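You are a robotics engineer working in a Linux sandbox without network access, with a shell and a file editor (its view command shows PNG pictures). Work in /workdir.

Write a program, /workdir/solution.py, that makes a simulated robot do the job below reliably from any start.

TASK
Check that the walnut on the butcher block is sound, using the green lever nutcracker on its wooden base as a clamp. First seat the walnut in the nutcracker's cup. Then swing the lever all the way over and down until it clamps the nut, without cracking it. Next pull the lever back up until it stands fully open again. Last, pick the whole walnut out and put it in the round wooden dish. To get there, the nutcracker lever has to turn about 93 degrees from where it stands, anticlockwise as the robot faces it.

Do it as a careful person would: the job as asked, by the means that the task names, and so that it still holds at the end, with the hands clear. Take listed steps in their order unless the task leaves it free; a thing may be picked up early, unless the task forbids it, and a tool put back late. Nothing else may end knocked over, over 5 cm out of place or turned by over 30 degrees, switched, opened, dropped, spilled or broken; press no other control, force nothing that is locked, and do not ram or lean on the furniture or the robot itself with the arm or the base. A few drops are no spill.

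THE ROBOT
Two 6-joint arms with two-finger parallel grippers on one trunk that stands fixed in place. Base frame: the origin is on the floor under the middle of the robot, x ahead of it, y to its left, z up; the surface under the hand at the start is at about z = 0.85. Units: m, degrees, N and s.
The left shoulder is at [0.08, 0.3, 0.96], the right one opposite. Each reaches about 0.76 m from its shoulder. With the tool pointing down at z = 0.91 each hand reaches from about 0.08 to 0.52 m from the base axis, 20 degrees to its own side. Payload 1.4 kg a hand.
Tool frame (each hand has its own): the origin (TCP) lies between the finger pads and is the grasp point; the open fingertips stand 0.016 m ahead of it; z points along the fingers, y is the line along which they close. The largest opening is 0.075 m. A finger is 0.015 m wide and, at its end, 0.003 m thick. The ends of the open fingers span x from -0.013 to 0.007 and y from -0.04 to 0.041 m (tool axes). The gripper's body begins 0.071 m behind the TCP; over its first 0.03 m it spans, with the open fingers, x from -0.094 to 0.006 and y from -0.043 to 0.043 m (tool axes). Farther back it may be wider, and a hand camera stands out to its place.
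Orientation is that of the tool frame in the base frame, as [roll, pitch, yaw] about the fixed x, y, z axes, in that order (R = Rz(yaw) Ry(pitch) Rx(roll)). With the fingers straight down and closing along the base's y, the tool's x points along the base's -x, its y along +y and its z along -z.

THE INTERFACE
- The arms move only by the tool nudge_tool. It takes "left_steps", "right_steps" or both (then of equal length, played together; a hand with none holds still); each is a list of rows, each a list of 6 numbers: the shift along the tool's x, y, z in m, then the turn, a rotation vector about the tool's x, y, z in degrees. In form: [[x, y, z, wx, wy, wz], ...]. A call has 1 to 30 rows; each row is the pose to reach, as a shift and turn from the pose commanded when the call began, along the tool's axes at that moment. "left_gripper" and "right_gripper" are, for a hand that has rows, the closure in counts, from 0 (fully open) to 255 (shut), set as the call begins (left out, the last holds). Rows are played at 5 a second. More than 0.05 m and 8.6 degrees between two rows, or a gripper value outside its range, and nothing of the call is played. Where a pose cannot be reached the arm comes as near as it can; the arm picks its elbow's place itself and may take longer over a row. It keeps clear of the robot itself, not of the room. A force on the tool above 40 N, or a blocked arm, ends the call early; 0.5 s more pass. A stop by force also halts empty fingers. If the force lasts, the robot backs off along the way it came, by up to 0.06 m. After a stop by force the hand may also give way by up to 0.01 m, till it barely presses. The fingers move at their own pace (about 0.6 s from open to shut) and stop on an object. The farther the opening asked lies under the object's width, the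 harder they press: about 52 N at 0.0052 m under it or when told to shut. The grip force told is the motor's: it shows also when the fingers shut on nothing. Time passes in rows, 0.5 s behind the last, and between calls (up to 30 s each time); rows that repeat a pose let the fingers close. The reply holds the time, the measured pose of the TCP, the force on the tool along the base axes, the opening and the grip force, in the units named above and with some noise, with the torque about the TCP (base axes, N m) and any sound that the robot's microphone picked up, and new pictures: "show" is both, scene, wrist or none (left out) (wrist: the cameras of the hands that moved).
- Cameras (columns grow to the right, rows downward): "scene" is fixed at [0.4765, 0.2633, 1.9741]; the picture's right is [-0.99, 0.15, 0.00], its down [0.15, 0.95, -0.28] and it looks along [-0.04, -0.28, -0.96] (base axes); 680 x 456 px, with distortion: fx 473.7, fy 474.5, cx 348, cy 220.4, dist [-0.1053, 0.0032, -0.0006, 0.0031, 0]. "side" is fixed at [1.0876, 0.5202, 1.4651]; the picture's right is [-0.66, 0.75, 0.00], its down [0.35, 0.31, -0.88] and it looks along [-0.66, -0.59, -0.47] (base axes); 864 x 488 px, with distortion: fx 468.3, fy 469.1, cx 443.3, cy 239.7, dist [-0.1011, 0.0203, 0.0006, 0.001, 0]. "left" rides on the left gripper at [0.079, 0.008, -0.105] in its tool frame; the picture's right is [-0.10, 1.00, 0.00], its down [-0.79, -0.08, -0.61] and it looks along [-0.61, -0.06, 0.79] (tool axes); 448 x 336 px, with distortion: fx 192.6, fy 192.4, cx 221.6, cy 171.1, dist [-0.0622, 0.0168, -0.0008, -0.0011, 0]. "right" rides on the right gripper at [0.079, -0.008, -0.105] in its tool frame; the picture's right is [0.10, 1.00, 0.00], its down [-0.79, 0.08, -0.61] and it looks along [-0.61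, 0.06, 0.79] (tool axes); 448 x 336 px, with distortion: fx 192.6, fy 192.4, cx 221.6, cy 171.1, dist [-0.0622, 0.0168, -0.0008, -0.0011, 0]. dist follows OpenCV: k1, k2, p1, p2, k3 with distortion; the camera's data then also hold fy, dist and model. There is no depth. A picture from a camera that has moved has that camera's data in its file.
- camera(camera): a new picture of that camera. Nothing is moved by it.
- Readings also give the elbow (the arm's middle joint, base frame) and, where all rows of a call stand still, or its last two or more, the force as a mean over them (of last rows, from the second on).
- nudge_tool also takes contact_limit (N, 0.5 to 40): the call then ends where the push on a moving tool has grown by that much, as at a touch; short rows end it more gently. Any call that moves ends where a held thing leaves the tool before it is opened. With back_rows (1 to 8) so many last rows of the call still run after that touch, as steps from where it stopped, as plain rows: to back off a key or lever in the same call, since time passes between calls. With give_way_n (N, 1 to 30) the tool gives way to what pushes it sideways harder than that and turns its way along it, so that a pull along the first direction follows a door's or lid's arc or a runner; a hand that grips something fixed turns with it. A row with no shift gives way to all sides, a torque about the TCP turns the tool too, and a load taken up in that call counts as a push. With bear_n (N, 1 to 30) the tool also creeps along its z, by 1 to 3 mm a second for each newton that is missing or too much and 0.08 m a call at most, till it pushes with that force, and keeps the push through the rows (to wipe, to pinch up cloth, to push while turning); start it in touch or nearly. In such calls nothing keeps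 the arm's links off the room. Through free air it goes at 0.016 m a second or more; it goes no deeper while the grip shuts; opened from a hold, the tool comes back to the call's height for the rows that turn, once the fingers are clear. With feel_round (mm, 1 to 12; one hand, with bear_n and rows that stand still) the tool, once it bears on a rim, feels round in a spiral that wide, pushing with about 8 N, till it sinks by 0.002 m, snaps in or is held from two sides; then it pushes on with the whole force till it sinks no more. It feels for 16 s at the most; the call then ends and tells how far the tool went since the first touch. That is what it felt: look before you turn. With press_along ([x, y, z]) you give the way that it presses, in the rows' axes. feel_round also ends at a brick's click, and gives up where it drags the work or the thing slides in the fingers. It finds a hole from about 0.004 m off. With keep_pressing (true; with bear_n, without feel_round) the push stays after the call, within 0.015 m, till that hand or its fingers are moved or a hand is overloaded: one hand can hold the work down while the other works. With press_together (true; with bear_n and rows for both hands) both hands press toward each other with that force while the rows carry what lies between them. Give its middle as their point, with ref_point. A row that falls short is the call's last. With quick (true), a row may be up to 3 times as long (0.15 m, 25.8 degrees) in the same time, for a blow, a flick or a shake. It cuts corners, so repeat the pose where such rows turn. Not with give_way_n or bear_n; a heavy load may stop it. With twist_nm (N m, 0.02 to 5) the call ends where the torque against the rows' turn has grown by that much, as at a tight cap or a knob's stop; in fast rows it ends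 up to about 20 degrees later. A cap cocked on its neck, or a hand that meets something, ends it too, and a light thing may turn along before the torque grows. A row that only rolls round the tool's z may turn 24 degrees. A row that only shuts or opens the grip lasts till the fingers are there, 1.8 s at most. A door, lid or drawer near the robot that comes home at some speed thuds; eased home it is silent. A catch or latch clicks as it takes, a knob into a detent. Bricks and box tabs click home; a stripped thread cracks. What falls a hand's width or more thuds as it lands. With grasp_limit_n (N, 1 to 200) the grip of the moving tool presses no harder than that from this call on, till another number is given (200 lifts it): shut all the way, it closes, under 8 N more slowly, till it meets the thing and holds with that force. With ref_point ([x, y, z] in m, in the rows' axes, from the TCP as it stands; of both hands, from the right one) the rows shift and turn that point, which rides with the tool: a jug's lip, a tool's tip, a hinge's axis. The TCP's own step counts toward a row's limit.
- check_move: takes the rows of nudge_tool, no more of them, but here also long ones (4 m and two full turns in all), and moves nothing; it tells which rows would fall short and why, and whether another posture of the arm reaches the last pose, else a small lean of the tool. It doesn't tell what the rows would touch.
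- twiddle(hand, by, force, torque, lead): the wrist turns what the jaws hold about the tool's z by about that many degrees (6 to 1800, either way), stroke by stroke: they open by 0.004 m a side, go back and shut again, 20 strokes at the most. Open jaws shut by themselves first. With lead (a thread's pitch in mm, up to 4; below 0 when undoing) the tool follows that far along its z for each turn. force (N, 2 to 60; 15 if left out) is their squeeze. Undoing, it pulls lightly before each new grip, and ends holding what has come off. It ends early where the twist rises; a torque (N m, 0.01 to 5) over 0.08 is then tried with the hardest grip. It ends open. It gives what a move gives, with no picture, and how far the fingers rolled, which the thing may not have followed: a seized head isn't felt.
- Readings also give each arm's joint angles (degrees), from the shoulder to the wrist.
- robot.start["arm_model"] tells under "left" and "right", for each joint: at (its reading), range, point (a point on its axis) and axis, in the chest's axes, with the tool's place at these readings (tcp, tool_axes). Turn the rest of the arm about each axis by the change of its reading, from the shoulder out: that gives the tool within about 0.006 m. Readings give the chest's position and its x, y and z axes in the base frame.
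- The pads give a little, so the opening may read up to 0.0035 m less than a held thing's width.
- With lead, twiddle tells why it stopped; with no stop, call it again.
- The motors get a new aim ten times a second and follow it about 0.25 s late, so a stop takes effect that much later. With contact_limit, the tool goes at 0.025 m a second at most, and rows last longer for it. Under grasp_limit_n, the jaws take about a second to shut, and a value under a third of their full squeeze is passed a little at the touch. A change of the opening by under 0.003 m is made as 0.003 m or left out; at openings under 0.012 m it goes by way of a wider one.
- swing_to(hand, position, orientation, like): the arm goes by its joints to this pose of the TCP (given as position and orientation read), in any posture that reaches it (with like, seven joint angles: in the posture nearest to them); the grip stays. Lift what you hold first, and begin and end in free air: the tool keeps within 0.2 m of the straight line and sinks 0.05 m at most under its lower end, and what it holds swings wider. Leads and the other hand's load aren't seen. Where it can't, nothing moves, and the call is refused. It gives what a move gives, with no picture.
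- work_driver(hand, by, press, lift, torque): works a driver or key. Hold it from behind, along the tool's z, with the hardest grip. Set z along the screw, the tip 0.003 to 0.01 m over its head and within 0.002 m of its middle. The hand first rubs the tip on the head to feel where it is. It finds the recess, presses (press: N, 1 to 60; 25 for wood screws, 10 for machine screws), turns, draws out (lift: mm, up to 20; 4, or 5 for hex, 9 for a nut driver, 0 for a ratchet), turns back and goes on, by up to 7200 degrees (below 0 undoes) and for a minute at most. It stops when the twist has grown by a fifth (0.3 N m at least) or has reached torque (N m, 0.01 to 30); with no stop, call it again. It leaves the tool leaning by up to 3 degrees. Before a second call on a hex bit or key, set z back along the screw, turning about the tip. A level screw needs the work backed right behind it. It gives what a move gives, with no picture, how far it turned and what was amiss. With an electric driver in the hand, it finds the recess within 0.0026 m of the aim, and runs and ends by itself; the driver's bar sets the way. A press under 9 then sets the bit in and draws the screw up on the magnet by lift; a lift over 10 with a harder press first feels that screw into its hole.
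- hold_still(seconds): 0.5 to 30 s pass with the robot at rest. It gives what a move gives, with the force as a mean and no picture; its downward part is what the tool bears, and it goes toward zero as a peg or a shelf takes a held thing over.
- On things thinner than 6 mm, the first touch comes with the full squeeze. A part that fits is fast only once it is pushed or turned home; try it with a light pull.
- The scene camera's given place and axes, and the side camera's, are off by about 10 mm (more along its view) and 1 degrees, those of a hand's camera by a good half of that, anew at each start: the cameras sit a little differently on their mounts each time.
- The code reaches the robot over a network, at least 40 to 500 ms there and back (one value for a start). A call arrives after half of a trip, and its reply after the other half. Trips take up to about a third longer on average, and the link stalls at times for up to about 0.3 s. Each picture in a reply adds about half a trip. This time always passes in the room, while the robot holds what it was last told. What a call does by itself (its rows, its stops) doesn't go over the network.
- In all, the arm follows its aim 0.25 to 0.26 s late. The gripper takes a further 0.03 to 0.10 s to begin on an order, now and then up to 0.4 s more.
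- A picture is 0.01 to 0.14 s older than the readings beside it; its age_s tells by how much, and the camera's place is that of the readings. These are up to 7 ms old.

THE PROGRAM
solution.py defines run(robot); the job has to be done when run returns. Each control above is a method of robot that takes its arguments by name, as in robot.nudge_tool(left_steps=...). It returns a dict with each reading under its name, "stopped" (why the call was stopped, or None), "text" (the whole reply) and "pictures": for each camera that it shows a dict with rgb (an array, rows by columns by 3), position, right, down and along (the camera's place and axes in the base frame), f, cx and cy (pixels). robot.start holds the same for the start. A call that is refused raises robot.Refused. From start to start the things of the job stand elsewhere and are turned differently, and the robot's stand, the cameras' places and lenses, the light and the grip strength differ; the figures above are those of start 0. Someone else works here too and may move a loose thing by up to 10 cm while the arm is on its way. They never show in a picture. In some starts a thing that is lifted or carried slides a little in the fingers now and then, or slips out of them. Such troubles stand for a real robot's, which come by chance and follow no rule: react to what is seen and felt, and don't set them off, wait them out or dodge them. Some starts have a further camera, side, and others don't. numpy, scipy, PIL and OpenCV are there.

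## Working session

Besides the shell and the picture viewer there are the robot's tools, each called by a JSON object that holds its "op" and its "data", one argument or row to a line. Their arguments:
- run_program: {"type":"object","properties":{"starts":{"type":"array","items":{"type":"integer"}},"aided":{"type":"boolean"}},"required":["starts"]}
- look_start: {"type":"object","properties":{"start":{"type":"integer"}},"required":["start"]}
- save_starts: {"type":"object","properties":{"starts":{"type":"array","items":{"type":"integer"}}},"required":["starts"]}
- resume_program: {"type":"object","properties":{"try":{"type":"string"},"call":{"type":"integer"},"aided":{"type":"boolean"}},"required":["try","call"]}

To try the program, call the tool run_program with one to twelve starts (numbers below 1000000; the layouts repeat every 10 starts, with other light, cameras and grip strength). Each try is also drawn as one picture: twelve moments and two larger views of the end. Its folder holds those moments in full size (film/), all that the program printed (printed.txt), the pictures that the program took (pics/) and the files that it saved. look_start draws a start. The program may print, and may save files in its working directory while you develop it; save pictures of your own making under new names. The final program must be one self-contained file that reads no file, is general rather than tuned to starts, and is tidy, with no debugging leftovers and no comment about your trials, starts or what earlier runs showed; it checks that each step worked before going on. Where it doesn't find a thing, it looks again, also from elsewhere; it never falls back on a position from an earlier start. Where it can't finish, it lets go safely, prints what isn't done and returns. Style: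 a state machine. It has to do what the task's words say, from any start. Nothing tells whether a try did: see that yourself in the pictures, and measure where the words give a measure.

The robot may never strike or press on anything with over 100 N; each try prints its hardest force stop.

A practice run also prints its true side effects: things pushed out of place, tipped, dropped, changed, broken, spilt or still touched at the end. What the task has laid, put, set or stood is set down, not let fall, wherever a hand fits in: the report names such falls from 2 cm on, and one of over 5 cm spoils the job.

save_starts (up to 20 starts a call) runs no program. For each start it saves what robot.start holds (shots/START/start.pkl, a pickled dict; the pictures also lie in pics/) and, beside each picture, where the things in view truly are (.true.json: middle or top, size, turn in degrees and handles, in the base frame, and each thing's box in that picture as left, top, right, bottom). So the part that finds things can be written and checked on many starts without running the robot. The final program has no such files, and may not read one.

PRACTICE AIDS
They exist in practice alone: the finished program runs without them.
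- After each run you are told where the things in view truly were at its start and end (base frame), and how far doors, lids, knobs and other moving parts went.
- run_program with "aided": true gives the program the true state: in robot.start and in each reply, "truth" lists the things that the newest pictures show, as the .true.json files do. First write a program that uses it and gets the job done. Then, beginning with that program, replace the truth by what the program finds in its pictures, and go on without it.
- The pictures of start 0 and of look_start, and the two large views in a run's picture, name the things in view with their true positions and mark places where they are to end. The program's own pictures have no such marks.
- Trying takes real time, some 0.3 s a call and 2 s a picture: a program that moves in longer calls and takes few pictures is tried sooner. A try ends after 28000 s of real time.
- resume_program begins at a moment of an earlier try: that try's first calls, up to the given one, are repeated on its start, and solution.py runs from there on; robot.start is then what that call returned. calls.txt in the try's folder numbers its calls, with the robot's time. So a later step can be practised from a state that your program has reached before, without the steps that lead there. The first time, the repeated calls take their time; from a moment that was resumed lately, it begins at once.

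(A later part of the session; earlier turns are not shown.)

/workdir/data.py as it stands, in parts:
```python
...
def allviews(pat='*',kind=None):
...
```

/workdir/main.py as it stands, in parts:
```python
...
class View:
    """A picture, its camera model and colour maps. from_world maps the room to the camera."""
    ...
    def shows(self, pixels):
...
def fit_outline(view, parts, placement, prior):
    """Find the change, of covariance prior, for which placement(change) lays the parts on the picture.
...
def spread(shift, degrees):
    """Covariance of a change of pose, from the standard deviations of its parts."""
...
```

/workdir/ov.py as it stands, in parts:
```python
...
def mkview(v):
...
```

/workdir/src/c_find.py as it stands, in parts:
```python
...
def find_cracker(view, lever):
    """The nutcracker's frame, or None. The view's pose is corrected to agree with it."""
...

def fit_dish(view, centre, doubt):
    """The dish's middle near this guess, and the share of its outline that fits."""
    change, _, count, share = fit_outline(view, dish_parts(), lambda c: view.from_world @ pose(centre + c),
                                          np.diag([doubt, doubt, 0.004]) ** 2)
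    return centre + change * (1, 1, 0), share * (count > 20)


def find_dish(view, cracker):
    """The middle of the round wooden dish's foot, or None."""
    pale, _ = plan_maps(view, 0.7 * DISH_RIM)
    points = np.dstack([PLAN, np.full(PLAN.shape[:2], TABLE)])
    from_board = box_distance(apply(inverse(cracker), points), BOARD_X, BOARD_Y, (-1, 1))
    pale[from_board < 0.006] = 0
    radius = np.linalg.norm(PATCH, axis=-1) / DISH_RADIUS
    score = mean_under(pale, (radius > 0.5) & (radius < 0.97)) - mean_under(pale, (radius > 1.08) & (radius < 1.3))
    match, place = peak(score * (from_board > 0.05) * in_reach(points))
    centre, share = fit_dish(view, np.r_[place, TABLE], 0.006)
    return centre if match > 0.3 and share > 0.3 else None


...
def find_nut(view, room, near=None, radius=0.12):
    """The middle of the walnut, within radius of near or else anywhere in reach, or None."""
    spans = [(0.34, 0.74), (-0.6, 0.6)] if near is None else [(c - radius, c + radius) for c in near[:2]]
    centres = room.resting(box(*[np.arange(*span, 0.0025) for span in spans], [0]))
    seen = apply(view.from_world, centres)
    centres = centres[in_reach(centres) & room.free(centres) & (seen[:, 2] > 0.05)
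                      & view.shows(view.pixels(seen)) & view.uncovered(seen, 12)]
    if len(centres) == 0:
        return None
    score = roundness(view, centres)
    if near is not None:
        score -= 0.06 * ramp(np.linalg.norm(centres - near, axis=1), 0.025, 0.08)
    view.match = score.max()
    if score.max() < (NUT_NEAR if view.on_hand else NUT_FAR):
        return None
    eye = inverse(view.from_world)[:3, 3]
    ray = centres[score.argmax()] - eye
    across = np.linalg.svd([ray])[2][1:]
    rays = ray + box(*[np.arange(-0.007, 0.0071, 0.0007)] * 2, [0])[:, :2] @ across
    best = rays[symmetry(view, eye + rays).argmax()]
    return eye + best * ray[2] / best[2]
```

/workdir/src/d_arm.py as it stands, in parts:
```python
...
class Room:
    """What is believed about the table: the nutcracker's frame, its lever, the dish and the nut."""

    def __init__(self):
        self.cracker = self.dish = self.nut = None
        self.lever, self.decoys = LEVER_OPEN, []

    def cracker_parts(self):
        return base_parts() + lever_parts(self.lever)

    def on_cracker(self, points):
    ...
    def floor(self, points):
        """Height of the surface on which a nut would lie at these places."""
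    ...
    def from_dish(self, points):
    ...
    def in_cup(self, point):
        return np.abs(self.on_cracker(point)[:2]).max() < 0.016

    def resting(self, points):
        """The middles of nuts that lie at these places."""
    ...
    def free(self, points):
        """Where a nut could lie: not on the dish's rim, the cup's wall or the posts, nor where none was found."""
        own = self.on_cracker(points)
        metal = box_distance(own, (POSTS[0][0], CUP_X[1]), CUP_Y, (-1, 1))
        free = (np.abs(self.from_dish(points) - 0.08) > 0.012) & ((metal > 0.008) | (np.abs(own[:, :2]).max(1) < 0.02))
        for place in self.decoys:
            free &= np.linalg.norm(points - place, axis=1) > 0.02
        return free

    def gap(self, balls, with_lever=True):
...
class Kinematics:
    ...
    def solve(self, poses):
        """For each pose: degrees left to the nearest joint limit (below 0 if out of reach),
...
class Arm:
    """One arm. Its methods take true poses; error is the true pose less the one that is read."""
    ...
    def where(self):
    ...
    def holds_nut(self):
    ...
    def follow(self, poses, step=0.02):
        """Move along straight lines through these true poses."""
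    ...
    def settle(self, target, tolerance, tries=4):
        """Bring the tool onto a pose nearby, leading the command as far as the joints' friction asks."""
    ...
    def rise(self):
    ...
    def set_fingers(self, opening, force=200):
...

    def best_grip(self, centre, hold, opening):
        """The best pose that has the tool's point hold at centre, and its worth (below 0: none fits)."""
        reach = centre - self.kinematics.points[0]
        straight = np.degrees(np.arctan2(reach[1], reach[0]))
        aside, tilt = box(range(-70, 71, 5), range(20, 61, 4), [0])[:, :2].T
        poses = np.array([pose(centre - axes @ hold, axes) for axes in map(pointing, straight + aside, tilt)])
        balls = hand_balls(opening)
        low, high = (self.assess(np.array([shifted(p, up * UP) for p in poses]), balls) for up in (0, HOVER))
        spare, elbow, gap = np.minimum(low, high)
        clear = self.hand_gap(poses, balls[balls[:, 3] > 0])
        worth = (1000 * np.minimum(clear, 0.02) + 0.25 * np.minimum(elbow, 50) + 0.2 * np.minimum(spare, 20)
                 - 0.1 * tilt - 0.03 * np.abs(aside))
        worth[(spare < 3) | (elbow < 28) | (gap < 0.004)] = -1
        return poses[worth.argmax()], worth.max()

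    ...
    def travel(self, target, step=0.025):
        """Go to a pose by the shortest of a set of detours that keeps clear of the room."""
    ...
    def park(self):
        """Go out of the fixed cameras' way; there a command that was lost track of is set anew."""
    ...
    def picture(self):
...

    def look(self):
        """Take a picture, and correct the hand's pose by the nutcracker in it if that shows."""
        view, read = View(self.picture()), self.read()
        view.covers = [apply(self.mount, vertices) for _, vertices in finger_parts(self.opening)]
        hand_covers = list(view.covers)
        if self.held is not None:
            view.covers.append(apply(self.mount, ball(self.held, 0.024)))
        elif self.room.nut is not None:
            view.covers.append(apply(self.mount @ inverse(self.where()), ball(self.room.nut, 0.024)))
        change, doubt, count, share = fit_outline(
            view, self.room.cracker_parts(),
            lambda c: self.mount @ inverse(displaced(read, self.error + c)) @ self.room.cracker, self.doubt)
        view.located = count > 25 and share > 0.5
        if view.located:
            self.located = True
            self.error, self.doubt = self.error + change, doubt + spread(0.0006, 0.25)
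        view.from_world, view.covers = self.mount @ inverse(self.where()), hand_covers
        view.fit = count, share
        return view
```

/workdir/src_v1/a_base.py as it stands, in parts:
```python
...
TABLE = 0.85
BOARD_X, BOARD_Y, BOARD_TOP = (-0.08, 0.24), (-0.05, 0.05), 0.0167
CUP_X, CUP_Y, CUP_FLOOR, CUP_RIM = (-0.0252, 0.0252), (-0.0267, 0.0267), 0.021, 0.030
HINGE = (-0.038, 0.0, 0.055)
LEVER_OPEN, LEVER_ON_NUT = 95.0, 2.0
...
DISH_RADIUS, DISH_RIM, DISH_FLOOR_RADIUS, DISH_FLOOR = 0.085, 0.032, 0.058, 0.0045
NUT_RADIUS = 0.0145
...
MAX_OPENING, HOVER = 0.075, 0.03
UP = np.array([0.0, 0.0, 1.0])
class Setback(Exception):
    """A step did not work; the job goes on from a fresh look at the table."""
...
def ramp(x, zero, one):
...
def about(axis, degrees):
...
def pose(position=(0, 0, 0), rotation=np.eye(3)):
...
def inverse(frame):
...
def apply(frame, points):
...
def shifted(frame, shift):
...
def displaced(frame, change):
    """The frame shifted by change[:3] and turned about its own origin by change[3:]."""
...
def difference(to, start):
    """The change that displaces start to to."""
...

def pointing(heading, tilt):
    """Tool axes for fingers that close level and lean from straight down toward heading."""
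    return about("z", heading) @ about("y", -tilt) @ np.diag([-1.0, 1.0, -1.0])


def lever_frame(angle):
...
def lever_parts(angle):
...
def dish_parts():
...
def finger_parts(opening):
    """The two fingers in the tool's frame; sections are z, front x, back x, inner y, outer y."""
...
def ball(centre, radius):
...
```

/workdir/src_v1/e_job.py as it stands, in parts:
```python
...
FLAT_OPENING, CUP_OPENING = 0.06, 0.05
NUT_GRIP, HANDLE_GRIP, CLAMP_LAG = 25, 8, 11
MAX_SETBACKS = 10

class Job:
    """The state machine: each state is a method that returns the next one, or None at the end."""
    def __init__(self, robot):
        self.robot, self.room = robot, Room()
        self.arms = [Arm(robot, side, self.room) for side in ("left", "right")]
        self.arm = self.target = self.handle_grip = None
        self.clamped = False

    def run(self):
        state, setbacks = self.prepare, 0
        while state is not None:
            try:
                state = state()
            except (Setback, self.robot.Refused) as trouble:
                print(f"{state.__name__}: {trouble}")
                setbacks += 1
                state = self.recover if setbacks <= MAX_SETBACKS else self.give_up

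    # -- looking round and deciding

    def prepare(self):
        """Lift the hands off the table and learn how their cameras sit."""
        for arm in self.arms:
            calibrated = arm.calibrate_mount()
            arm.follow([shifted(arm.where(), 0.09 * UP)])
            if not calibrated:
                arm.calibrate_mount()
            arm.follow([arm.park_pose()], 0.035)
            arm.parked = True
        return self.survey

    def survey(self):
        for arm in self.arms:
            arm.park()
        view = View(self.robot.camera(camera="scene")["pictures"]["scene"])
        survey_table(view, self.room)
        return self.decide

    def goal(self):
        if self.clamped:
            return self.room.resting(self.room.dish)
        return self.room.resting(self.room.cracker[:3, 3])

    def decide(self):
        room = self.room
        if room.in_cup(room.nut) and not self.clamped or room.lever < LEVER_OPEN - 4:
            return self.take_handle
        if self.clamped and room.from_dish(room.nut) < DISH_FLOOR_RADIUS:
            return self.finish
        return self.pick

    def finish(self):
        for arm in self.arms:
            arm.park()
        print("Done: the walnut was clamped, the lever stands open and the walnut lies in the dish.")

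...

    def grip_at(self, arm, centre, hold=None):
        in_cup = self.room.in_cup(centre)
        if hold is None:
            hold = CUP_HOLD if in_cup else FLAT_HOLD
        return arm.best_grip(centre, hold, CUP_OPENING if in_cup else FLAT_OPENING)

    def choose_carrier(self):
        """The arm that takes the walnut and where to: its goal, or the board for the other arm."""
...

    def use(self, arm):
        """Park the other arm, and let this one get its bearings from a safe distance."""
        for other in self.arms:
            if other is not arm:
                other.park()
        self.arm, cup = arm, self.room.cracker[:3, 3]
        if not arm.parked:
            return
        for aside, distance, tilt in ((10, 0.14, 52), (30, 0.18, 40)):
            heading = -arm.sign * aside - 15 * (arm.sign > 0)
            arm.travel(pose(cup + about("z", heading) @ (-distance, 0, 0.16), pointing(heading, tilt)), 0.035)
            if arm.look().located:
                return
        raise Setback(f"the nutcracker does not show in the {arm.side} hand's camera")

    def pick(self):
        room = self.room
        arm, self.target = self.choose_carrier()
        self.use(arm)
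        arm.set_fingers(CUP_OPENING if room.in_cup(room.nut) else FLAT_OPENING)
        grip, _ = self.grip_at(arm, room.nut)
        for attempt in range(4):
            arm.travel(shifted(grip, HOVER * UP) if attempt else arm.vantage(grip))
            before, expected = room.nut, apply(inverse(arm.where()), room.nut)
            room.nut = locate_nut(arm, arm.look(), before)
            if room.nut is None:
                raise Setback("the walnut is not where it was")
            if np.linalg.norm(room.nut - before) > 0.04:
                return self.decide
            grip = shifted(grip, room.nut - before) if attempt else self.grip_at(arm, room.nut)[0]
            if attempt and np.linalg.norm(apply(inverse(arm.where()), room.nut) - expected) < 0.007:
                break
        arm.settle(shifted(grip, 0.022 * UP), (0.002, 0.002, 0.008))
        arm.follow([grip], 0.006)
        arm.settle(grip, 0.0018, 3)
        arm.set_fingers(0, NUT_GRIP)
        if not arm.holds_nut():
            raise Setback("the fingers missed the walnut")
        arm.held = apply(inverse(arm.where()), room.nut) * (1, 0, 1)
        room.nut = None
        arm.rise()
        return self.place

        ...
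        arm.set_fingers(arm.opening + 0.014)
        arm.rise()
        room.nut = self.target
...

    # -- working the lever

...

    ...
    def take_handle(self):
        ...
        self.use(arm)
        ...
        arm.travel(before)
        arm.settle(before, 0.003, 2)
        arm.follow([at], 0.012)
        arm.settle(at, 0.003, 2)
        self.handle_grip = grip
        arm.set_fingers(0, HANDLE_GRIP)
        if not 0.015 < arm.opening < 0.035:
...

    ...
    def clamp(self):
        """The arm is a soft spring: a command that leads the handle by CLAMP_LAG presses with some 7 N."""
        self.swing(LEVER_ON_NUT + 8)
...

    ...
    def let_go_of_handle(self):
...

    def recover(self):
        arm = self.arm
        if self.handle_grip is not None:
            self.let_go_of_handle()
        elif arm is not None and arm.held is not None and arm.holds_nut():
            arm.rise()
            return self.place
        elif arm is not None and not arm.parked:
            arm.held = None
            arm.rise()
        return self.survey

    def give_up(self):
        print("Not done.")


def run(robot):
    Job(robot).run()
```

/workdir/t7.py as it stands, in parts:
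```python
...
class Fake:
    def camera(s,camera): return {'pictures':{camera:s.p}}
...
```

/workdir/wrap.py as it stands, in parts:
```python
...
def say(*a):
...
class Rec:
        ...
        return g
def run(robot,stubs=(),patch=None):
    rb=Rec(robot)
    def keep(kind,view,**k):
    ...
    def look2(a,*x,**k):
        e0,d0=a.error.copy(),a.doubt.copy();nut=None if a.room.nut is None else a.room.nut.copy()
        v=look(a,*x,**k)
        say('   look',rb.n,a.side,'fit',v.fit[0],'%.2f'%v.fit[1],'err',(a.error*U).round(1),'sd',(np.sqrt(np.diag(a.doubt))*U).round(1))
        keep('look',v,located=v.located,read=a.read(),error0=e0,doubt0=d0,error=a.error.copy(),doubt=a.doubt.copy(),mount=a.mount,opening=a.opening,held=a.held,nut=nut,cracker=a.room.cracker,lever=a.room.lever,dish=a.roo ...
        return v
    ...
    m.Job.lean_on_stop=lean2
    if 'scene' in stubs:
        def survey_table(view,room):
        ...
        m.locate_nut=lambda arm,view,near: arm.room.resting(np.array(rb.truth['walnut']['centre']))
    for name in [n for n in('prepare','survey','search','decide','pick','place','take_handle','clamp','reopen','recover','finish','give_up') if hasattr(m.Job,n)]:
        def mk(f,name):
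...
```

```bash
cd /workdir; python3 - <<'E'
s=open('src/a_base.py').read()
s=s.replace("0.0267, 0.0267), 0.021, 0.030","0.0267, 0.0267), 0.022, 0.030")
s=s.replace('''def pointing(heading''','''def across(ray):
    """Two unit vectors, as rows, that are square to the ray and to each other."""
    return np.linalg.svd([ray])[2][1:]


def tilt_of(tool):
    return np.degrees(np.arccos(-tool[2, 2]))


def pointing(heading''')
open('src/a_base.py','w').write(s)

s=open('src/c_find.py').read()
s=s.replace('''    across = np.linalg.svd([ray])[2][1:]
''','').replace("[:, :2] @ across\n","[:, :2] @ across(ray)\n")
s=s.replace('''    if near is not None:
        score -= 0.06 * ramp(np.linalg.norm(centres - near, axis=1), 0.025, 0.08)
''','''    if near is None:
        for place in room.decoys:
            score -= 0.08 * (np.linalg.norm(centres - place, axis=1) < 0.025)
    else:
        score -= 0.06 * ramp(np.linalg.norm(centres - near, axis=1), 0.025, 0.08)
''')
a=s.index('def fit_dish');b=s.index('def find_dish')
s=s[:a]+'''def find_lever(view, cracker, guess):
    """The lever's angle in a picture from its side, or None."""
    change, _, count, share = fit_outline(
        view, lever_parts(0), lambda c: view.from_world @ cracker @ lever_frame(guess + c[0]) @ inverse(lever_frame(0)),
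        np.array([[15.0 ** 2]]))
    return guess + change[0] if count > 25 and share > 0.5 else None


'''+s[b:]
s=s.replace('''    centre, share = fit_dish(view, np.r_[place, TABLE], 0.006)
    return centre if match > 0.3 and share > 0.3 else None
''','''    centre = np.r_[place, TABLE]
    change, _, count, share = fit_outline(view, dish_parts(), lambda c: view.from_world @ pose(centre + c),
                                          np.diag([0.006, 0.006, 0.004]) ** 2)
    return centre + change * (1, 1, 0) if match > 0.3 and count > 20 and share > 0.3 else None
''')
open('src/c_find.py','w').write(s)

s=open('src/d_arm.py').read()
s=s.replace('''        """Where a nut could lie: not on the dish's rim, the cup's wall or the posts, nor where none was found."""''','''        """Where a nut could lie: not on the dish's rim, the cup's wall or the posts."""''')
s=s.replace('''        free = (np.abs(self.from_dish(points) - 0.08) > 0.012) & ((metal > 0.008) | (np.abs(own[:, :2]).max(1) < 0.02))
        for place in self.decoys:
            free &= np.linalg.norm(points - place, axis=1) > 0.02
        return free
''','''        return (np.abs(self.from_dish(points) - 0.08) > 0.012) & ((metal > 0.008) | (np.abs(own[:, :2]).max(1) < 0.02))
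''')
s=s.replace('''        return np.abs(self.on_cracker(point)[:2]).max() < 0.016
''','''        return np.abs(self.on_cracker(point)[:2]).max() < 0.022

    def in_dish(self, point):
        return self.from_dish(point) < DISH_RADIUS - NUT_RADIUS
''')
s=s.replace('''    """What is believed about the table: the nutcracker's frame, its lever, the dish and the nut."""''','''    """What is believed about the table: the nutcracker's frame, its lever, the dish, the nut,
    and the decoys, places that looked like the nut from afar but not from near."""''')
s=s.replace("def best_grip(self, centre, hold, opening):","def best_grip(self, centre, hold, opening, wanted_tilt=None):")
s=s.replace('''                 - 0.1 * tilt - 0.03 * np.abs(aside))
''','''                 - 0.03 * np.abs(aside) - (0.1 * tilt if wanted_tilt is None else 0.5 * np.abs(tilt - wanted_tilt)))
''')
a=s.index("    def look(self):")
s=s[:a]+'''    def view(self):
        """A new picture, placed by what is believed about the hand."""
        view = View(self.picture())
        view.from_world = self.mount @ inverse(self.where())
        view.covers = [apply(self.mount, vertices) for _, vertices in finger_parts(self.opening)]
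        return view

    def look_round(self):
        """From the parked place, a picture of the table."""
        self.travel(pose((0.26, self.sign * 0.3, TABLE + 0.25), pointing(-self.sign * 35, 15)), 0.035)
        view = self.view()
        self.park()
        return view

    def look(self, at_dish=False):
        """Take a picture, and correct the hand's pose by the nutcracker or the dish, if that shows."""
        room, view, read = self.room, self.view(), self.read()
        nut = room.nut if self.held is None else apply(self.where(), self.held)
        view.covers.append(apply(view.from_world, ball(nut, 0.024)))
        parts, frame = (dish_parts(), pose(room.dish)) if at_dish else (room.cracker_parts(), room.cracker)
        change, doubt, count, share = fit_outline(
            view, parts, lambda c: self.mount @ inverse(displaced(read, self.error + c)) @ frame, self.doubt)
        view.covers.pop()
        view.located = count > 25 and share > 0.5
        if view.located:
            self.located = True
            self.error, self.doubt = self.error + change, doubt + spread(0.0006, 0.25)
            view.from_world = self.mount @ inverse(self.where())
        view.fit = count, share
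        return view

    def sight_nut(self):
        """Look for the walnut near its believed place; False if it is not there.

        A small miss is shared between that place and the hand's pose, by how sure each is."""
        room, view = self.room, self.look()
        seen = find_nut(view, room, room.nut)
        if seen is None:
            return False
        sideways = across(seen - inverse(view.from_world)[:3, 3])
        rows = sideways @ np.c_[np.eye(3), np.cross(np.eye(3), seen - self.where()[:3, 3]).T, -np.eye(3)]
        prior = np.diag([0] * 6 + [0.004, 0.004, 0.001]) ** 2
        prior[:6, :6] = self.doubt
        miss = sideways @ (room.nut - seen)
        weighed = np.linalg.solve(rows @ prior @ rows.T + 0.001 ** 2 * np.eye(2), miss)
        if miss @ weighed > 9:
            room.nut = room.resting(seen)
        else:
            change = prior @ rows.T @ weighed
            self.error, room.nut = self.error + change[:6], room.resting(room.nut + change[6:])
        return True
'''
open('src/d_arm.py','w').write(s)

s=open('src/e_job.py').read()
s=s.replace("NUT_GRIP, HANDLE_GRIP, CLAMP_LAG = 25, 8, 11\nMAX_SETBACKS = 10","NUT_GRIP, HANDLE_GRIP, CLAMP_LAG = 25, 8, 13\nMAX_STEPS, MAX_SETBACKS = 90, 10")
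s=s.replace("self.arm = self.target = self.handle_grip = None","self.arm = self.source = self.target = self.handle_grip = None")
s=s.replace('''        state, setbacks = self.prepare, 0
        while state is not None:
            try:
                state = state()
            except (Setback, self.robot.Refused) as trouble:
                print(f"{state.__name__}: {trouble}")
                setbacks += 1
                state = self.recover if setbacks <= MAX_SETBACKS else self.give_up
''','''        state, setbacks = self.prepare, 0
        for _ in range(MAX_STEPS):
            try:
                state = state()
            except (Setback, self.robot.Refused) as trouble:
                print(f"{state.__name__}: {trouble}")
                state, setbacks = self.recover, setbacks + 1
            if state is None:
                return
            if setbacks > MAX_SETBACKS:
                break
        self.give_up()
''')
a=s.index("    def survey(self):");b=s.index("    def goal(self):")
s=s[:a]+'''    def views(self):
        """Pictures of the whole table, the best viewpoint first."""
        yield View(self.robot.camera(camera="scene")["pictures"]["scene"])
        for arm in self.arms:
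            yield arm.look_round()
        if "side" in self.robot.start["pictures"]:
            yield View(self.robot.camera(camera="side")["pictures"]["side"])

    def survey(self):
        """Find the nutcracker, the dish and the walnut anew. A walnut that a hand has just seen may be hidden."""
        room, missing = self.room, ["nutcracker", "dish", "walnut"]
        for arm in self.arms:
            arm.park()
        for view in self.views():
            cracker = find_cracker(view, room.lever)
            if cracker is None:
                continue
            if "nutcracker" in missing:
                room.cracker = cracker
                missing.remove("nutcracker")
            view.from_world = view.from_world @ cracker @ inverse(room.cracker)
            if "dish" in missing:
                room.dish = find_dish(view, room.cracker)
                if room.dish is not None:
                    missing.remove("dish")
            if "walnut" in missing:
                nut = find_nut(view, room)
                if nut is not None:
                    room.nut = room.resting(nut)
                if room.nut is not None:
                    missing.remove("walnut")
            if not missing:
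                return self.decide
        room.decoys = []
        raise Setback("not found: " + ", ".join(missing))

'''+s[b:]
s=s.replace("if self.clamped and room.from_dish(room.nut) < DISH_FLOOR_RADIUS:","if self.clamped and room.in_dish(room.nut):")
s=s.replace('''        for arm in self.arms:
            arm.park()
        print("Done''','''        print("Done''')
s=s.replace('''    def grip_at(self, arm, centre, hold=None):''','''    def grip_at(self, arm, centre, hold=None, tilt=None):''').replace("CUP_OPENING if in_cup else FLAT_OPENING)\n\n    def choose","CUP_OPENING if in_cup else FLAT_OPENING, tilt)\n\n    def choose")
a=s.index("    def use(self, arm):");b=s.index("    # -- working the lever")
s=s[:a]+'''    def overview(self, arm):
        """Let a parked arm get its bearings from a safe distance, and check the lever in its picture."""
        room, self.arm = self.room, arm
        for aside, distance, tilt in ((10, 0.14, 52), (30, 0.18, 40)):
            heading = -arm.sign * aside - 15 * (arm.sign > 0)
            place = room.cracker[:3, 3] + about("z", heading) @ (-distance, 0, 0.16)
            arm.travel(pose(place, pointing(heading, tilt)), 0.035)
            view = arm.look()
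            if view.located:
                angle = find_lever(view, room.cracker, room.lever)
                view.lever = angle
                if angle is not None and abs(angle - room.lever) > 5:
                    room.lever = min(angle, LEVER_OPEN)
                    raise Setback(f"the lever stands at {angle:.0f} degrees")
                return view
        raise Setback(f"the nutcracker does not show in the {arm.side} hand's camera")

    def find_nut_from(self, *vantages):
        for vantage in vantages:
            self.arm.travel(vantage)
            if self.arm.sight_nut():
                return
        self.room.decoys.append(self.room.nut)
        self.room.nut = None
        raise Setback("the walnut is not where it was")

    def pick(self):
        """For the cup, take the walnut at the tilt it will be set down with, or it would roll there."""
        room = self.room
        arm, self.target = self.choose_carrier()
        self.overview(arm)
        before = room.nut
        arm.set_fingers(CUP_OPENING if room.in_cup(before) else FLAT_OPENING)
        grip, _ = self.grip_at(arm, before)
        vantages = [arm.vantage(shifted(grip, lift * UP)) for lift in (0, 0.05)]
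        self.find_nut_from(*vantages)
        if np.linalg.norm(room.nut - before) > 0.04 or room.in_cup(room.nut) != room.in_cup(before):
            raise Setback("the walnut has moved")
        tilt = tilt_of(self.grip_at(arm, self.target)[0]) if room.in_cup(self.target) else None
        grip, _ = self.grip_at(arm, room.nut, tilt=tilt)
        hold = apply(inverse(grip), room.nut)
        for _ in range(3):
            self.find_nut_from(shifted(grip, HOVER * UP), vantages[0])
            grip = shifted(grip, room.nut - apply(grip, hold))
            if np.linalg.norm(difference(shifted(grip, HOVER * UP), arm.where())[:3]) < 0.012:
                break
        else:
            raise Setback("the walnut keeps moving")
        arm.settle(shifted(grip, 0.022 * UP), (0.002, 0.002, 0.008))
        arm.follow([grip], 0.006)
        arm.settle(grip, 0.0018, 3)
        arm.set_fingers(0, NUT_GRIP)
        self.source, room.nut = room.nut, None
        if not arm.holds_nut():
            raise Setback("the fingers missed the walnut")
        arm.held = apply(inverse(arm.where()), self.source) * (1, 0, 1)
        arm.rise()
        return self.place

    def place(self):
        room, arm = self.room, self.arm
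        grip, _ = self.grip_at(arm, self.target, None if room.in_cup(self.target) else arm.held)
        grip = shifted(grip, (self.target - apply(grip, arm.held)) * (1, 1, 0) + 0.001 * UP)
        at_dish, located = room.in_dish(self.target), room.floor(self.target) == TABLE
        for stop in (arm.vantage(grip), shifted(grip, HOVER * UP)):
            arm.travel(stop, 0.015)
            located |= arm.look(at_dish).located
            if not located:
                raise Setback(f"the {'dish' if at_dish else 'nutcracker'} is not where it was")
        arm.settle(shifted(grip, 0.018 * UP), (0.002, 0.002, 0.008))
        arm.follow([grip], 0.005)
        arm.settle(grip, 0.0018, 3)
        arm.held, room.nut = None, self.target
        arm.set_fingers(arm.opening + 0.014)
        arm.rise()
        room.nut = find_nut(arm.look(at_dish), room, self.target)
        if room.nut is None:
            raise Setback("the walnut did not stay where it was set down")
        return self.survey

'''+s[b:]
s=s.replace('''        self.use(arm)
        arm.set_fingers(MAX_OPENING)
''','''        view = self.overview(arm)
        arm.set_fingers(MAX_OPENING)
''')
s=s.replace('''        arm.settle(before, 0.003, 2)
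''','''        arm.settle(before, 0.003, 2)
        cracker = find_cracker(next(self.views()), room.lever)
        if cracker is not None and np.linalg.norm(cracker[:3, 3] - room.cracker[:3, 3]) > 0.015:
            raise Setback("the nutcracker has moved")
''')
s=s.replace("presses with some 7 N","presses with some 8 N")
a=s.index("    def recover(self):")
s=s[:a]+'''    def recover(self):
        """Let go of the handle, or take the walnut back to where it came from, and get clear."""
        arm = self.arm
        if self.handle_grip is not None:
            self.let_go_of_handle()
        elif arm is not None and not arm.parked:
            if not arm.holds_nut():
                arm.held = None
            arm.rise()
            if arm.held is not None:
                self.target = self.source
                return self.place
        return self.survey

    def give_up(self):
        try:
            if self.recover() == self.place:
                self.place()
            for arm in self.arms:
                arm.park()
        except (Setback, self.robot.Refused) as trouble:
            print(f"give_up: {trouble}")
        room = self.room
        steps = {"seat the walnut in the cup": self.clamped or room.nut is not None and room.in_cup(room.nut),
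                 "clamp it": self.clamped,
                 "open the lever again": self.clamped and room.lever > LEVER_OPEN - 4,
                 "put the walnut in the dish": self.clamped and room.nut is not None and room.in_dish(room.nut)}
        print("Not done: " + ("; ".join(step for step, done in steps.items() if not done) or "the last check") + ".")


def run(robot):
    Job(robot).run()
'''
open('src/e_job.py','w').write(s)

s=open('wrap.py').read()
a=s.index("    if 'scene' in stubs:");b=s.index("    for name in [n")
s=s[:a]+'''    fc=m.find_cracker
    def fc2(view,lever):
        w0=view.from_world.copy();r=fc(view,lever);T=rb.truth
        keep('scene',view,found=r,from_world0=w0,lever=lever)
        if r is None: say('   cracker NONE',rb.cam)
        elif 'nutcracker cup' in T:
            c=T['nutcracker cup'];say('   cracker',rb.n,rb.cam,(m.difference(r,m.pose(c['top'][:2]+[m.TABLE],m.about('z',c['yaw'])))*U).round(1)[[0,1,5]])
        else: say('   cracker',rb.n,rb.cam,r[:2,3])
        return r
    m.find_cracker=fc2
    def totrue(room,p):
        c=rb.truth['nutcracker cup'];return m.apply(m.pose(c['top'][:2]+[m.TABLE],m.about('z',c['yaw'])),room.on_cracker(p))
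    fn=m.find_nut
    def fn2(view,room,*x,**k):
        r=fn(view,room,*x,**k)
        say('   nut',rb.n,rb.cam,'%.2f'%getattr(view,'match',0),r,'' if r is None or 'walnut' not in rb.truth else ((totrue(room,r)-rb.truth['walnut']['centre'])*1000).round(1))
        if rb.views and rb.views[-1]['n']==rb.n: rb.views[-1]['seen']=r
        return r
    m.find_nut=fn2
    sn=m.Arm.sight_nut
    def sn2(a):
        r=sn(a)
        if r: say('   sight err',(a.error*U).round(1),'nut',a.room.nut,'' if 'walnut' not in rb.truth else ((totrue(a.room,a.room.nut)-rb.truth['walnut']['centre'])*1000).round(1))
        return r
    m.Arm.sight_nut=sn2
    fl=m.find_lever
    def fl2(*x):
        r=fl(*x);say('   lever seen',r);return r
    m.find_lever=fl2
'''+s[b:]
s=s.replace("def run(robot,stubs=(),patch=None):","def run(robot,patch=None):").replace("v=look(a,*x,**k)\n","v=look(a,*x,**k);at_dish=bool(x and x[0])\n").replace("keep('look',v,","keep('look',v,at_dish=at_dish,")
open('wrap.py','w').write(s)
E
sh build.sh; cat > solution.py <<'E'
import sys; sys.path.insert(0,'/workdir')
import wrap
def run(robot): wrap.run(robot)
E
python3 -c "import main"; cat > t29.py <<'E'
from data import *
from ov import mkview
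np.set_printoptions(precision=1,suppress=True,linewidth=200);U=np.r_[[1000]*3,[57.3]*3]
for v in allviews('00[7-8]*','look'):
    w=mkview(v);c=np.array(v['truth']['walnut']['centre'])
    if v['state']=='place' and np.linalg.norm(c[:2]-v['dish'][:2])<.08:
        nut=c if v['held'] is None else m.apply(m.displaced(v['read'],v['error']),v['held']);w.covers=list(w.covers)+[m.apply(w.from_world,m.ball(nut,.024))]
        o=[]
        for off in((0,0,0),(.05,0,0),(0,.05,0),(-.07,-.07,0)):
            ch,d,n,sh=m.fit_outline(w,m.dish_parts(),lambda ch:v['mount']@m.inverse(m.displaced(v['read'],v['error0']+ch))@m.pose(v['dish']+off),v['doubt0']);o.append('%d %.2f'%(n,sh))
            if off==(0,0,0): e=v['error0']+ch;c0=ch
        print(v['run'][-2:],v['n'],o,c0*U,'' if v['held'] is None else ((m.apply(m.displaced(v['read'],v['error0']),v['held'])-c)*1000,(m.apply(m.displaced(v['read'],e),v['held'])-c)*1000))
E
python3 t29.py
```

```text
25 129 ['150 0.95', '43 0.31', '152 0.95', '19 0.14'] [-1.3  5.3 19.4  0.2  1.9  0.4] (array([ 2.6, -5.5, -3.2]), array([ 1.1, -0.2, 16.1]))
25 131 ['180 0.92', '38 0.27', '109 0.52', '10 0.08'] [-2.4  5.6 18.   0.2  2.3  1.3] (array([ 3.6, -5.7, -1.7]), array([ 0.9, -0.1, 16.1]))
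25 138 ['187 0.91', '51 0.34', '188 0.92', '16 0.13'] [-0.9  5.3 18.5  0.1  2.2 -1.5] 
26 136 ['115 0.82', '116 0.83', '21 0.12', '21 0.15'] [-0.4  4.7 19.5 -0.6  0.7 -0.3] (array([ 2.3, -4.4, -3.6]), array([ 1.8,  0.2, 15.8]))
26 138 ['140 0.68', '7 0.08', '12 0.06', '7 0.06'] [-0.6  0.  12.1 -2.2  0.9 -0.3] (array([2.8, 0.5, 0.4]), array([ 2.1,  0.3, 12.4]))
26 150 ['184 0.89', '8 0.10', '14 0.07', '6 0.05'] [-1.2  0.  14.4 -0.9  0.4 -0.4] 
27 131 ['164 0.97', '166 0.98', '165 0.98', '165 0.98'] [-4.1  8.1 22.8  1.2  1.3 -0.2] (array([ 4.6, -7.8, -7.4]), array([ 0.3,  0.3, 15.3]))
27 133 ['67 0.37', '0 0.00', '7 0.04', '3 0.02'] [ 0.9 -2.2  7.2 -0.7  0.7  0. ] (array([ 2.9,  1.4, -1.1]), array([ 3.7, -0.8,  6. ]))
27 145 ['170 0.90', '0 0.00', '11 0.06', '2 0.02'] [-1.3 -2.3 16.6 -0.7  0.5 -0.6] 
31 144 ['131 0.89', '45 0.31', '7 0.04', '19 0.16'] [-5.  13.3 19.9  3.4  0.7 -0. ] (array([  2.7, -13.3,  -5.1]), array([-2.4,  0.4, 14.7]))
31 146 ['116 0.56', '13 0.12', '20 0.11', '15 0.13'] [ 1.3  2.9  3.1 -1.3  0.3  0.1] (array([ 0.7, -5.7,  3.5]), array([ 1.9, -3. ,  6.6]))
31 159 ['162 0.76', '9 0.11', '13 0.06', '14 0.12'] [-2.4  4.7 10.8  1.5  0.3  1.4] 
28 110 ['121 0.85', '16 0.14', '121 0.85', '23 0.18'] [ 4.6 -5.7 16.4 -1.2 -0.5  0.5] (array([-4.3,  5.5, -1.1]), array([ 0.3, -0.3, 15.3]))
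28 112 ['167 0.87', '28 0.25', '163 0.85', '30 0.24'] [ 3.4 -5.4 13.8 -1.3  0.2  0.5] (array([-2.3,  5.8,  1.6]), array([ 1.1,  0.3, 15.4]))
28 121 ['176 0.87', '40 0.40', '175 0.86', '24 0.17'] [ 3.2 -6.4 13.2 -1.3  0.5  0.6] 
29 111 ['141 1.00', '141 1.00', '141 1.00', '92 0.65'] [-1.6  5.7 22.8  1.   1.1 -0.2] (array([ 2.5, -5.8, -5.3]), array([ 0.7, -0. , 17.4]))
29 113 ['115 0.64', '2 0.02', '5 0.02', '2 0.02'] [-2.4 -0.4 13.9 -2.   1.  -1.1] (array([ 3.8,  1.1, -0.6]), array([ 1.3,  0.4, 13.2]))
29 121 ['198 0.95', '4 0.05', '8 0.04', '3 0.03'] [-3.4 -3.1 16.4 -0.8  0.8 -0.9] 
30 117 ['143 0.98', '35 0.25', '79 0.53', '22 0.17'] [ 0.3  3.7 22.2  1.9 -1.   0.2] (array([-0. , -3.8, -5.3]), array([ 0.3,  0.1, 17. ]))
30 120 ['182 0.96', '25 0.20', '13 0.06', '14 0.11'] [ 0.2  4.  22.2  1.8 -0.8 -0. ] (array([ 0.3, -4.2, -5.3]), array([ 0.6, -0. , 16.9]))
30 127 ['190 0.96', '48 0.32', '106 0.51', '9 0.07'] [ 0.3  3.4 21.3  1.9 -0.5  0.4] 
32 114 ['132 0.93', '48 0.33', '17 0.09', '18 0.13'] [-1.5  9.5 24.5  1.6 -0.1 -0.6] (array([ 0.9, -9.9, -7.6]), array([-0.6, -0.3, 17. ]))
32 116 ['112 0.60', '6 0.05', '20 0.09', '11 0.09'] [-0.9  4.4  9.2 -2.   0.7 -0.7] (array([ 1.6, -4.4,  4.2]), array([ 0.6, -0.3, 13.3]))
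32 125 ['133 0.64', '6 0.07', '26 0.12', '7 0.07'] [-1.2  3.8  9.5 -1.6  0.7 -0.7] 
33 113 ['141 0.93', '24 0.18', '142 0.94', '20 0.16'] [ 2.8  2.1 20.3  0.1 -1.4 -0.3] (array([-3.3, -1.9, -2. ]), array([-0.4,  0.1, 18.5]))
33 115 ['125 0.66', '6 0.07', '14 0.07', '21 0.20'] [-4.5 -1.6 14.7 -3.  -0.4 -0.6] (array([ 6.2,  1.7, -0.2]), array([ 1.6, -0.2, 14.6]))
33 121 ['117 0.61', '5 0.07', '15 0.07', '20 0.19'] [-3.9 -3.  16.4 -3.5 -0.2 -0.4] 
34 111 ['161 0.99', '10 0.13', '99 0.59', '28 0.17'] [ 6.7 -1.7 24.6 -1.5 -2.1 -0.4] (array([-5.4,  3. , -9.1]), array([ 1.5,  1.2, 15.7]))
34 113 ['135 0.86', '25 0.30', '14 0.09', '13 0.09'] [-7.8 -0.4 11.4 -1.4 -0.1 -0.9] (array([9.2, 0.8, 4. ]), array([ 1.4,  0.3, 15.4]))
34 122 ['97 0.46', '2 0.03', '7 0.06', '20 0.15'] [ 7.2  4.7  6.2 -0.6 -0.5  1.1] 
35 109 ['125 0.91', '43 0.30', '74 0.51', '19 0.17'] [-0.6  4.4 18.2 -0.3  1.5  0.3] (array([ 1.8, -4.4, -2.5]), array([ 0.9, -0. , 15.6]))
35 111 ['132 0.85', '24 0.20', '28 0.15', '17 0.18'] [-0.3  4.7 18.2 -0.1  1.8 -0.3] (array([ 2. , -4.3, -2.1]), array([ 1.4,  0.4, 16. ]))
35 118 ['156 0.89', '50 0.34', '34 0.16', '17 0.13'] [-0.   3.1 17.8 -0.1  2.   0. ] 
37 114 ['134 0.92', '31 0.24', '29 0.15', '16 0.13'] [-4.3  4.3 23.4  1.3  1.5  0.3] (array([ 3.1, -4.6, -5.7]), array([-1.4, -0.1, 17.6]))
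37 116 ['69 0.41', '0 0.00', '16 0.08', '4 0.04'] [ 0.1 -1.8 13.5 -1.9  1.3 -0.3] (array([-0.3,  1.7, -0.7]), array([-0.3, -0.2, 12.7]))
37 123 ['139 0.68', '0 0.00', '9 0.05', '3 0.03'] [-0.3 -2.8 15.  -1.3  0.8 -0.6] 
```

{"op": "run_program", "data": {
  "starts": [40,41,42,45],
  "aided": true
}}

```text
start 40: the program ran to its end; ended at 194 s after 121 calls; force stops 0; side effects: none; picture: runs/010_start40/film.png
truly, at the start (base frame, m): walnut middle [0.589, 0.304, 0.865], turned 76.0 degrees; nutcracker cup top [0.54, -0.03, 0.871], turned 90.0 degrees; nutcracker lever middle [0.54, -0.093, 1.043], turned to 95.0 degrees (shut -9.0, open 95.0); nut dish middle [0.55, -0.328, 0.866], turned 160.0 degrees; lever nutcracker middle [0.54, 0.05, 0.883], turned 90.0 degrees; tin cup middle [0.797, -0.37, 0.892], turned -180.0 degrees; flour crock middle [0.49, -0.697, 0.995], turned 180.0 degrees; butter churn middle [0.82, 0.32, 0.938], turned -90.0 degrees; churn crank middle [0.82, 0.297, 0.971], turned to -0.0 degrees (shut 0.0, open 360.0)
truly, at the end (base frame, m): walnut middle [0.544, -0.329, 0.87], turned 7.0 degrees; nutcracker cup top [0.539, -0.03, 0.871], turned 90.0 degrees; nutcracker lever middle [0.539, -0.093, 1.043], turned to 95.0 degrees (shut -9.0, open 95.0); nut dish middle [0.55, -0.328, 0.866], turned 160.0 degrees; flour crock middle [0.49, -0.697, 0.995], turned 180.0 degrees; crock lid middle [0.49, -0.697, 1.174], turned 180.0 degrees
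truly, parts that move: nutcracker lever turns from -9 (shut) to 95 (open) degrees: 95 at the start, 1.9 to 95 on the way, 95 at the end; churn crank turns from 0 (shut) to 360 (open) degrees: -0 at the start, -0 to -0 on the way, -0 at the end; coffee mill crank turns from 0 (shut) to 360 (open) degrees: 0 at the start, 0 to 0 on the way, 0 at the end
Done: the walnut was clamped, the lever stands open and the walnut lies in the dish.

start 41: the program ran to its end; ended at 211 s after 122 calls; force stops 0; side effects: none; picture: runs/010_start41/film.png
truly, at the start (base frame, m): walnut middle [0.526, 0.168, 0.865], turned -16.0 degrees; nutcracker cup top [0.54, -0.13, 0.871], turned 90.0 degrees; nutcracker lever middle [0.54, -0.193, 1.043], turned to 95.0 degrees (shut -9.0, open 95.0); nut dish middle [0.622, -0.347, 0.866], turned 114.0 degrees; lever nutcracker middle [0.54, -0.05, 0.883], turned 90.0 degrees; tin cup middle [0.797, -0.47, 0.892], turned -180.0 degrees; butter churn middle [0.82, 0.22, 0.938], turned -90.0 degrees; churn crank middle [0.82, 0.197, 0.971], turned to -0.0 degrees (shut 0.0, open 360.0)
truly, at the end (base frame, m): walnut middle [0.619, -0.351, 0.87], turned -90.0 degrees; nutcracker cup top [0.545, -0.13, 0.871], turned 87.0 degrees; nutcracker lever middle [0.541, -0.192, 1.043], turned to 95.0 degrees (shut -9.0, open 95.0); nut dish middle [0.622, -0.347, 0.866], turned 114.0 degrees; lever nutcracker middle [0.55, -0.05, 0.883], turned 87.0 degrees
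truly, parts that move: nutcracker lever turns from -9 (shut) to 95 (open) degrees: 95 at the start, 1.7 to 95 on the way, 95 at the end; churn crank turns from 0 (shut) to 360 (open) degrees: -0 at the start, -0 to -0 on the way, -0 at the end; coffee mill crank turns from 0 (shut) to 360 (open) degrees: 0 at the start, 0 to 0 on the way, 0 at the end
Done: the walnut was clamped, the lever stands open and the walnut lies in the dish.

start 42: the program ran to its end; ended at 186 s after 116 calls; force stops 0; side effects: none; picture: runs/010_start42/film.png
truly, at the start (base frame, m): walnut middle [0.403, 0.256, 0.865], turned -103.0 degrees; nutcracker cup top [0.54, -0.03, 0.871], turned 90.0 degrees; nutcracker lever middle [0.54, -0.093, 1.043], turned to 95.0 degrees (shut -9.0, open 95.0); nut dish middle [0.488, -0.32, 0.866], turned 155.0 degrees; lever nutcracker middle [0.54, 0.05, 0.883], turned 90.0 degrees; flour crock middle [0.49, -0.697, 0.995], turned 180.0 degrees
truly, at the end (base frame, m): walnut middle [0.494, -0.32, 0.87], turned 173.0 degrees; nutcracker cup top [0.541, -0.029, 0.871], turned 89.0 degrees; nutcracker lever middle [0.54, -0.092, 1.043], turned to 95.0 degrees (shut -9.0, open 95.0); nut dish middle [0.488, -0.32, 0.866], turned 155.0 degrees; flour crock middle [0.49, -0.697, 0.995], turned 180.0 degrees; crock lid middle [0.49, -0.697, 1.174], turned 180.0 degrees
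truly, parts that move: nutcracker lever turns from -9 (shut) to 95 (open) degrees: 95 at the start, 1.7 to 95 on the way, 95 at the end; churn crank turns from 0 (shut) to 360 (open) degrees: -0 at the start, -0 to -0 on the way, -0 at the end; coffee mill crank turns from 0 (shut) to 360 (open) degrees: 0 at the start, 0 to 0 on the way, 0 at the end
Done: the walnut was clamped, the lever stands open and the walnut lies in the dish.

start 45: the program ran to its end; ended at 195 s after 119 calls; force stops 0; side effects: none; picture: runs/010_start45/film.png
truly, at the start (base frame, m): walnut middle [0.394, 0.204, 0.865], turned -13.0 degrees; nutcracker cup top [0.54, -0.08, 0.871], turned 90.0 degrees; nutcracker lever middle [0.54, -0.143, 1.043], turned to 95.0 degrees (shut -9.0, open 95.0); nut dish middle [0.533, -0.305, 0.866], turned 48.0 degrees; lever nutcracker middle [0.54, 0.0, 0.883], turned 90.0 degrees; tin cup middle [0.797, -0.42, 0.892], turned -180.0 degrees; butter churn middle [0.82, 0.27, 0.938], turned -90.0 degrees; churn crank middle [0.82, 0.247, 0.971], turned to -0.0 degrees (shut 0.0, open 360.0)
truly, at the end (base frame, m): walnut middle [0.525, -0.31, 0.869], turned -58.0 degrees; nutcracker cup top [0.54, -0.08, 0.871], turned 90.0 degrees; nutcracker lever middle [0.54, -0.143, 1.043], turned to 95.0 degrees (shut -9.0, open 95.0); nut dish middle [0.533, -0.305, 0.866], turned 48.0 degrees; flour crock middle [0.49, -0.747, 0.995], turned 180.0 degrees
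truly, parts that move: nutcracker lever turns from -9 (shut) to 95 (open) degrees: 95 at the start, 1.8 to 95 on the way, 95 at the end; churn crank turns from 0 (shut) to 360 (open) degrees: -0 at the start, -0 to -0 on the way, -0 at the end; coffee mill crank turns from 0 (shut) to 360 (open) degrees: 0 at the start, 0 to 0 on the way, 0 at the end
Done: the walnut was clamped, the lever stands open and the walnut lies in the dish.
```

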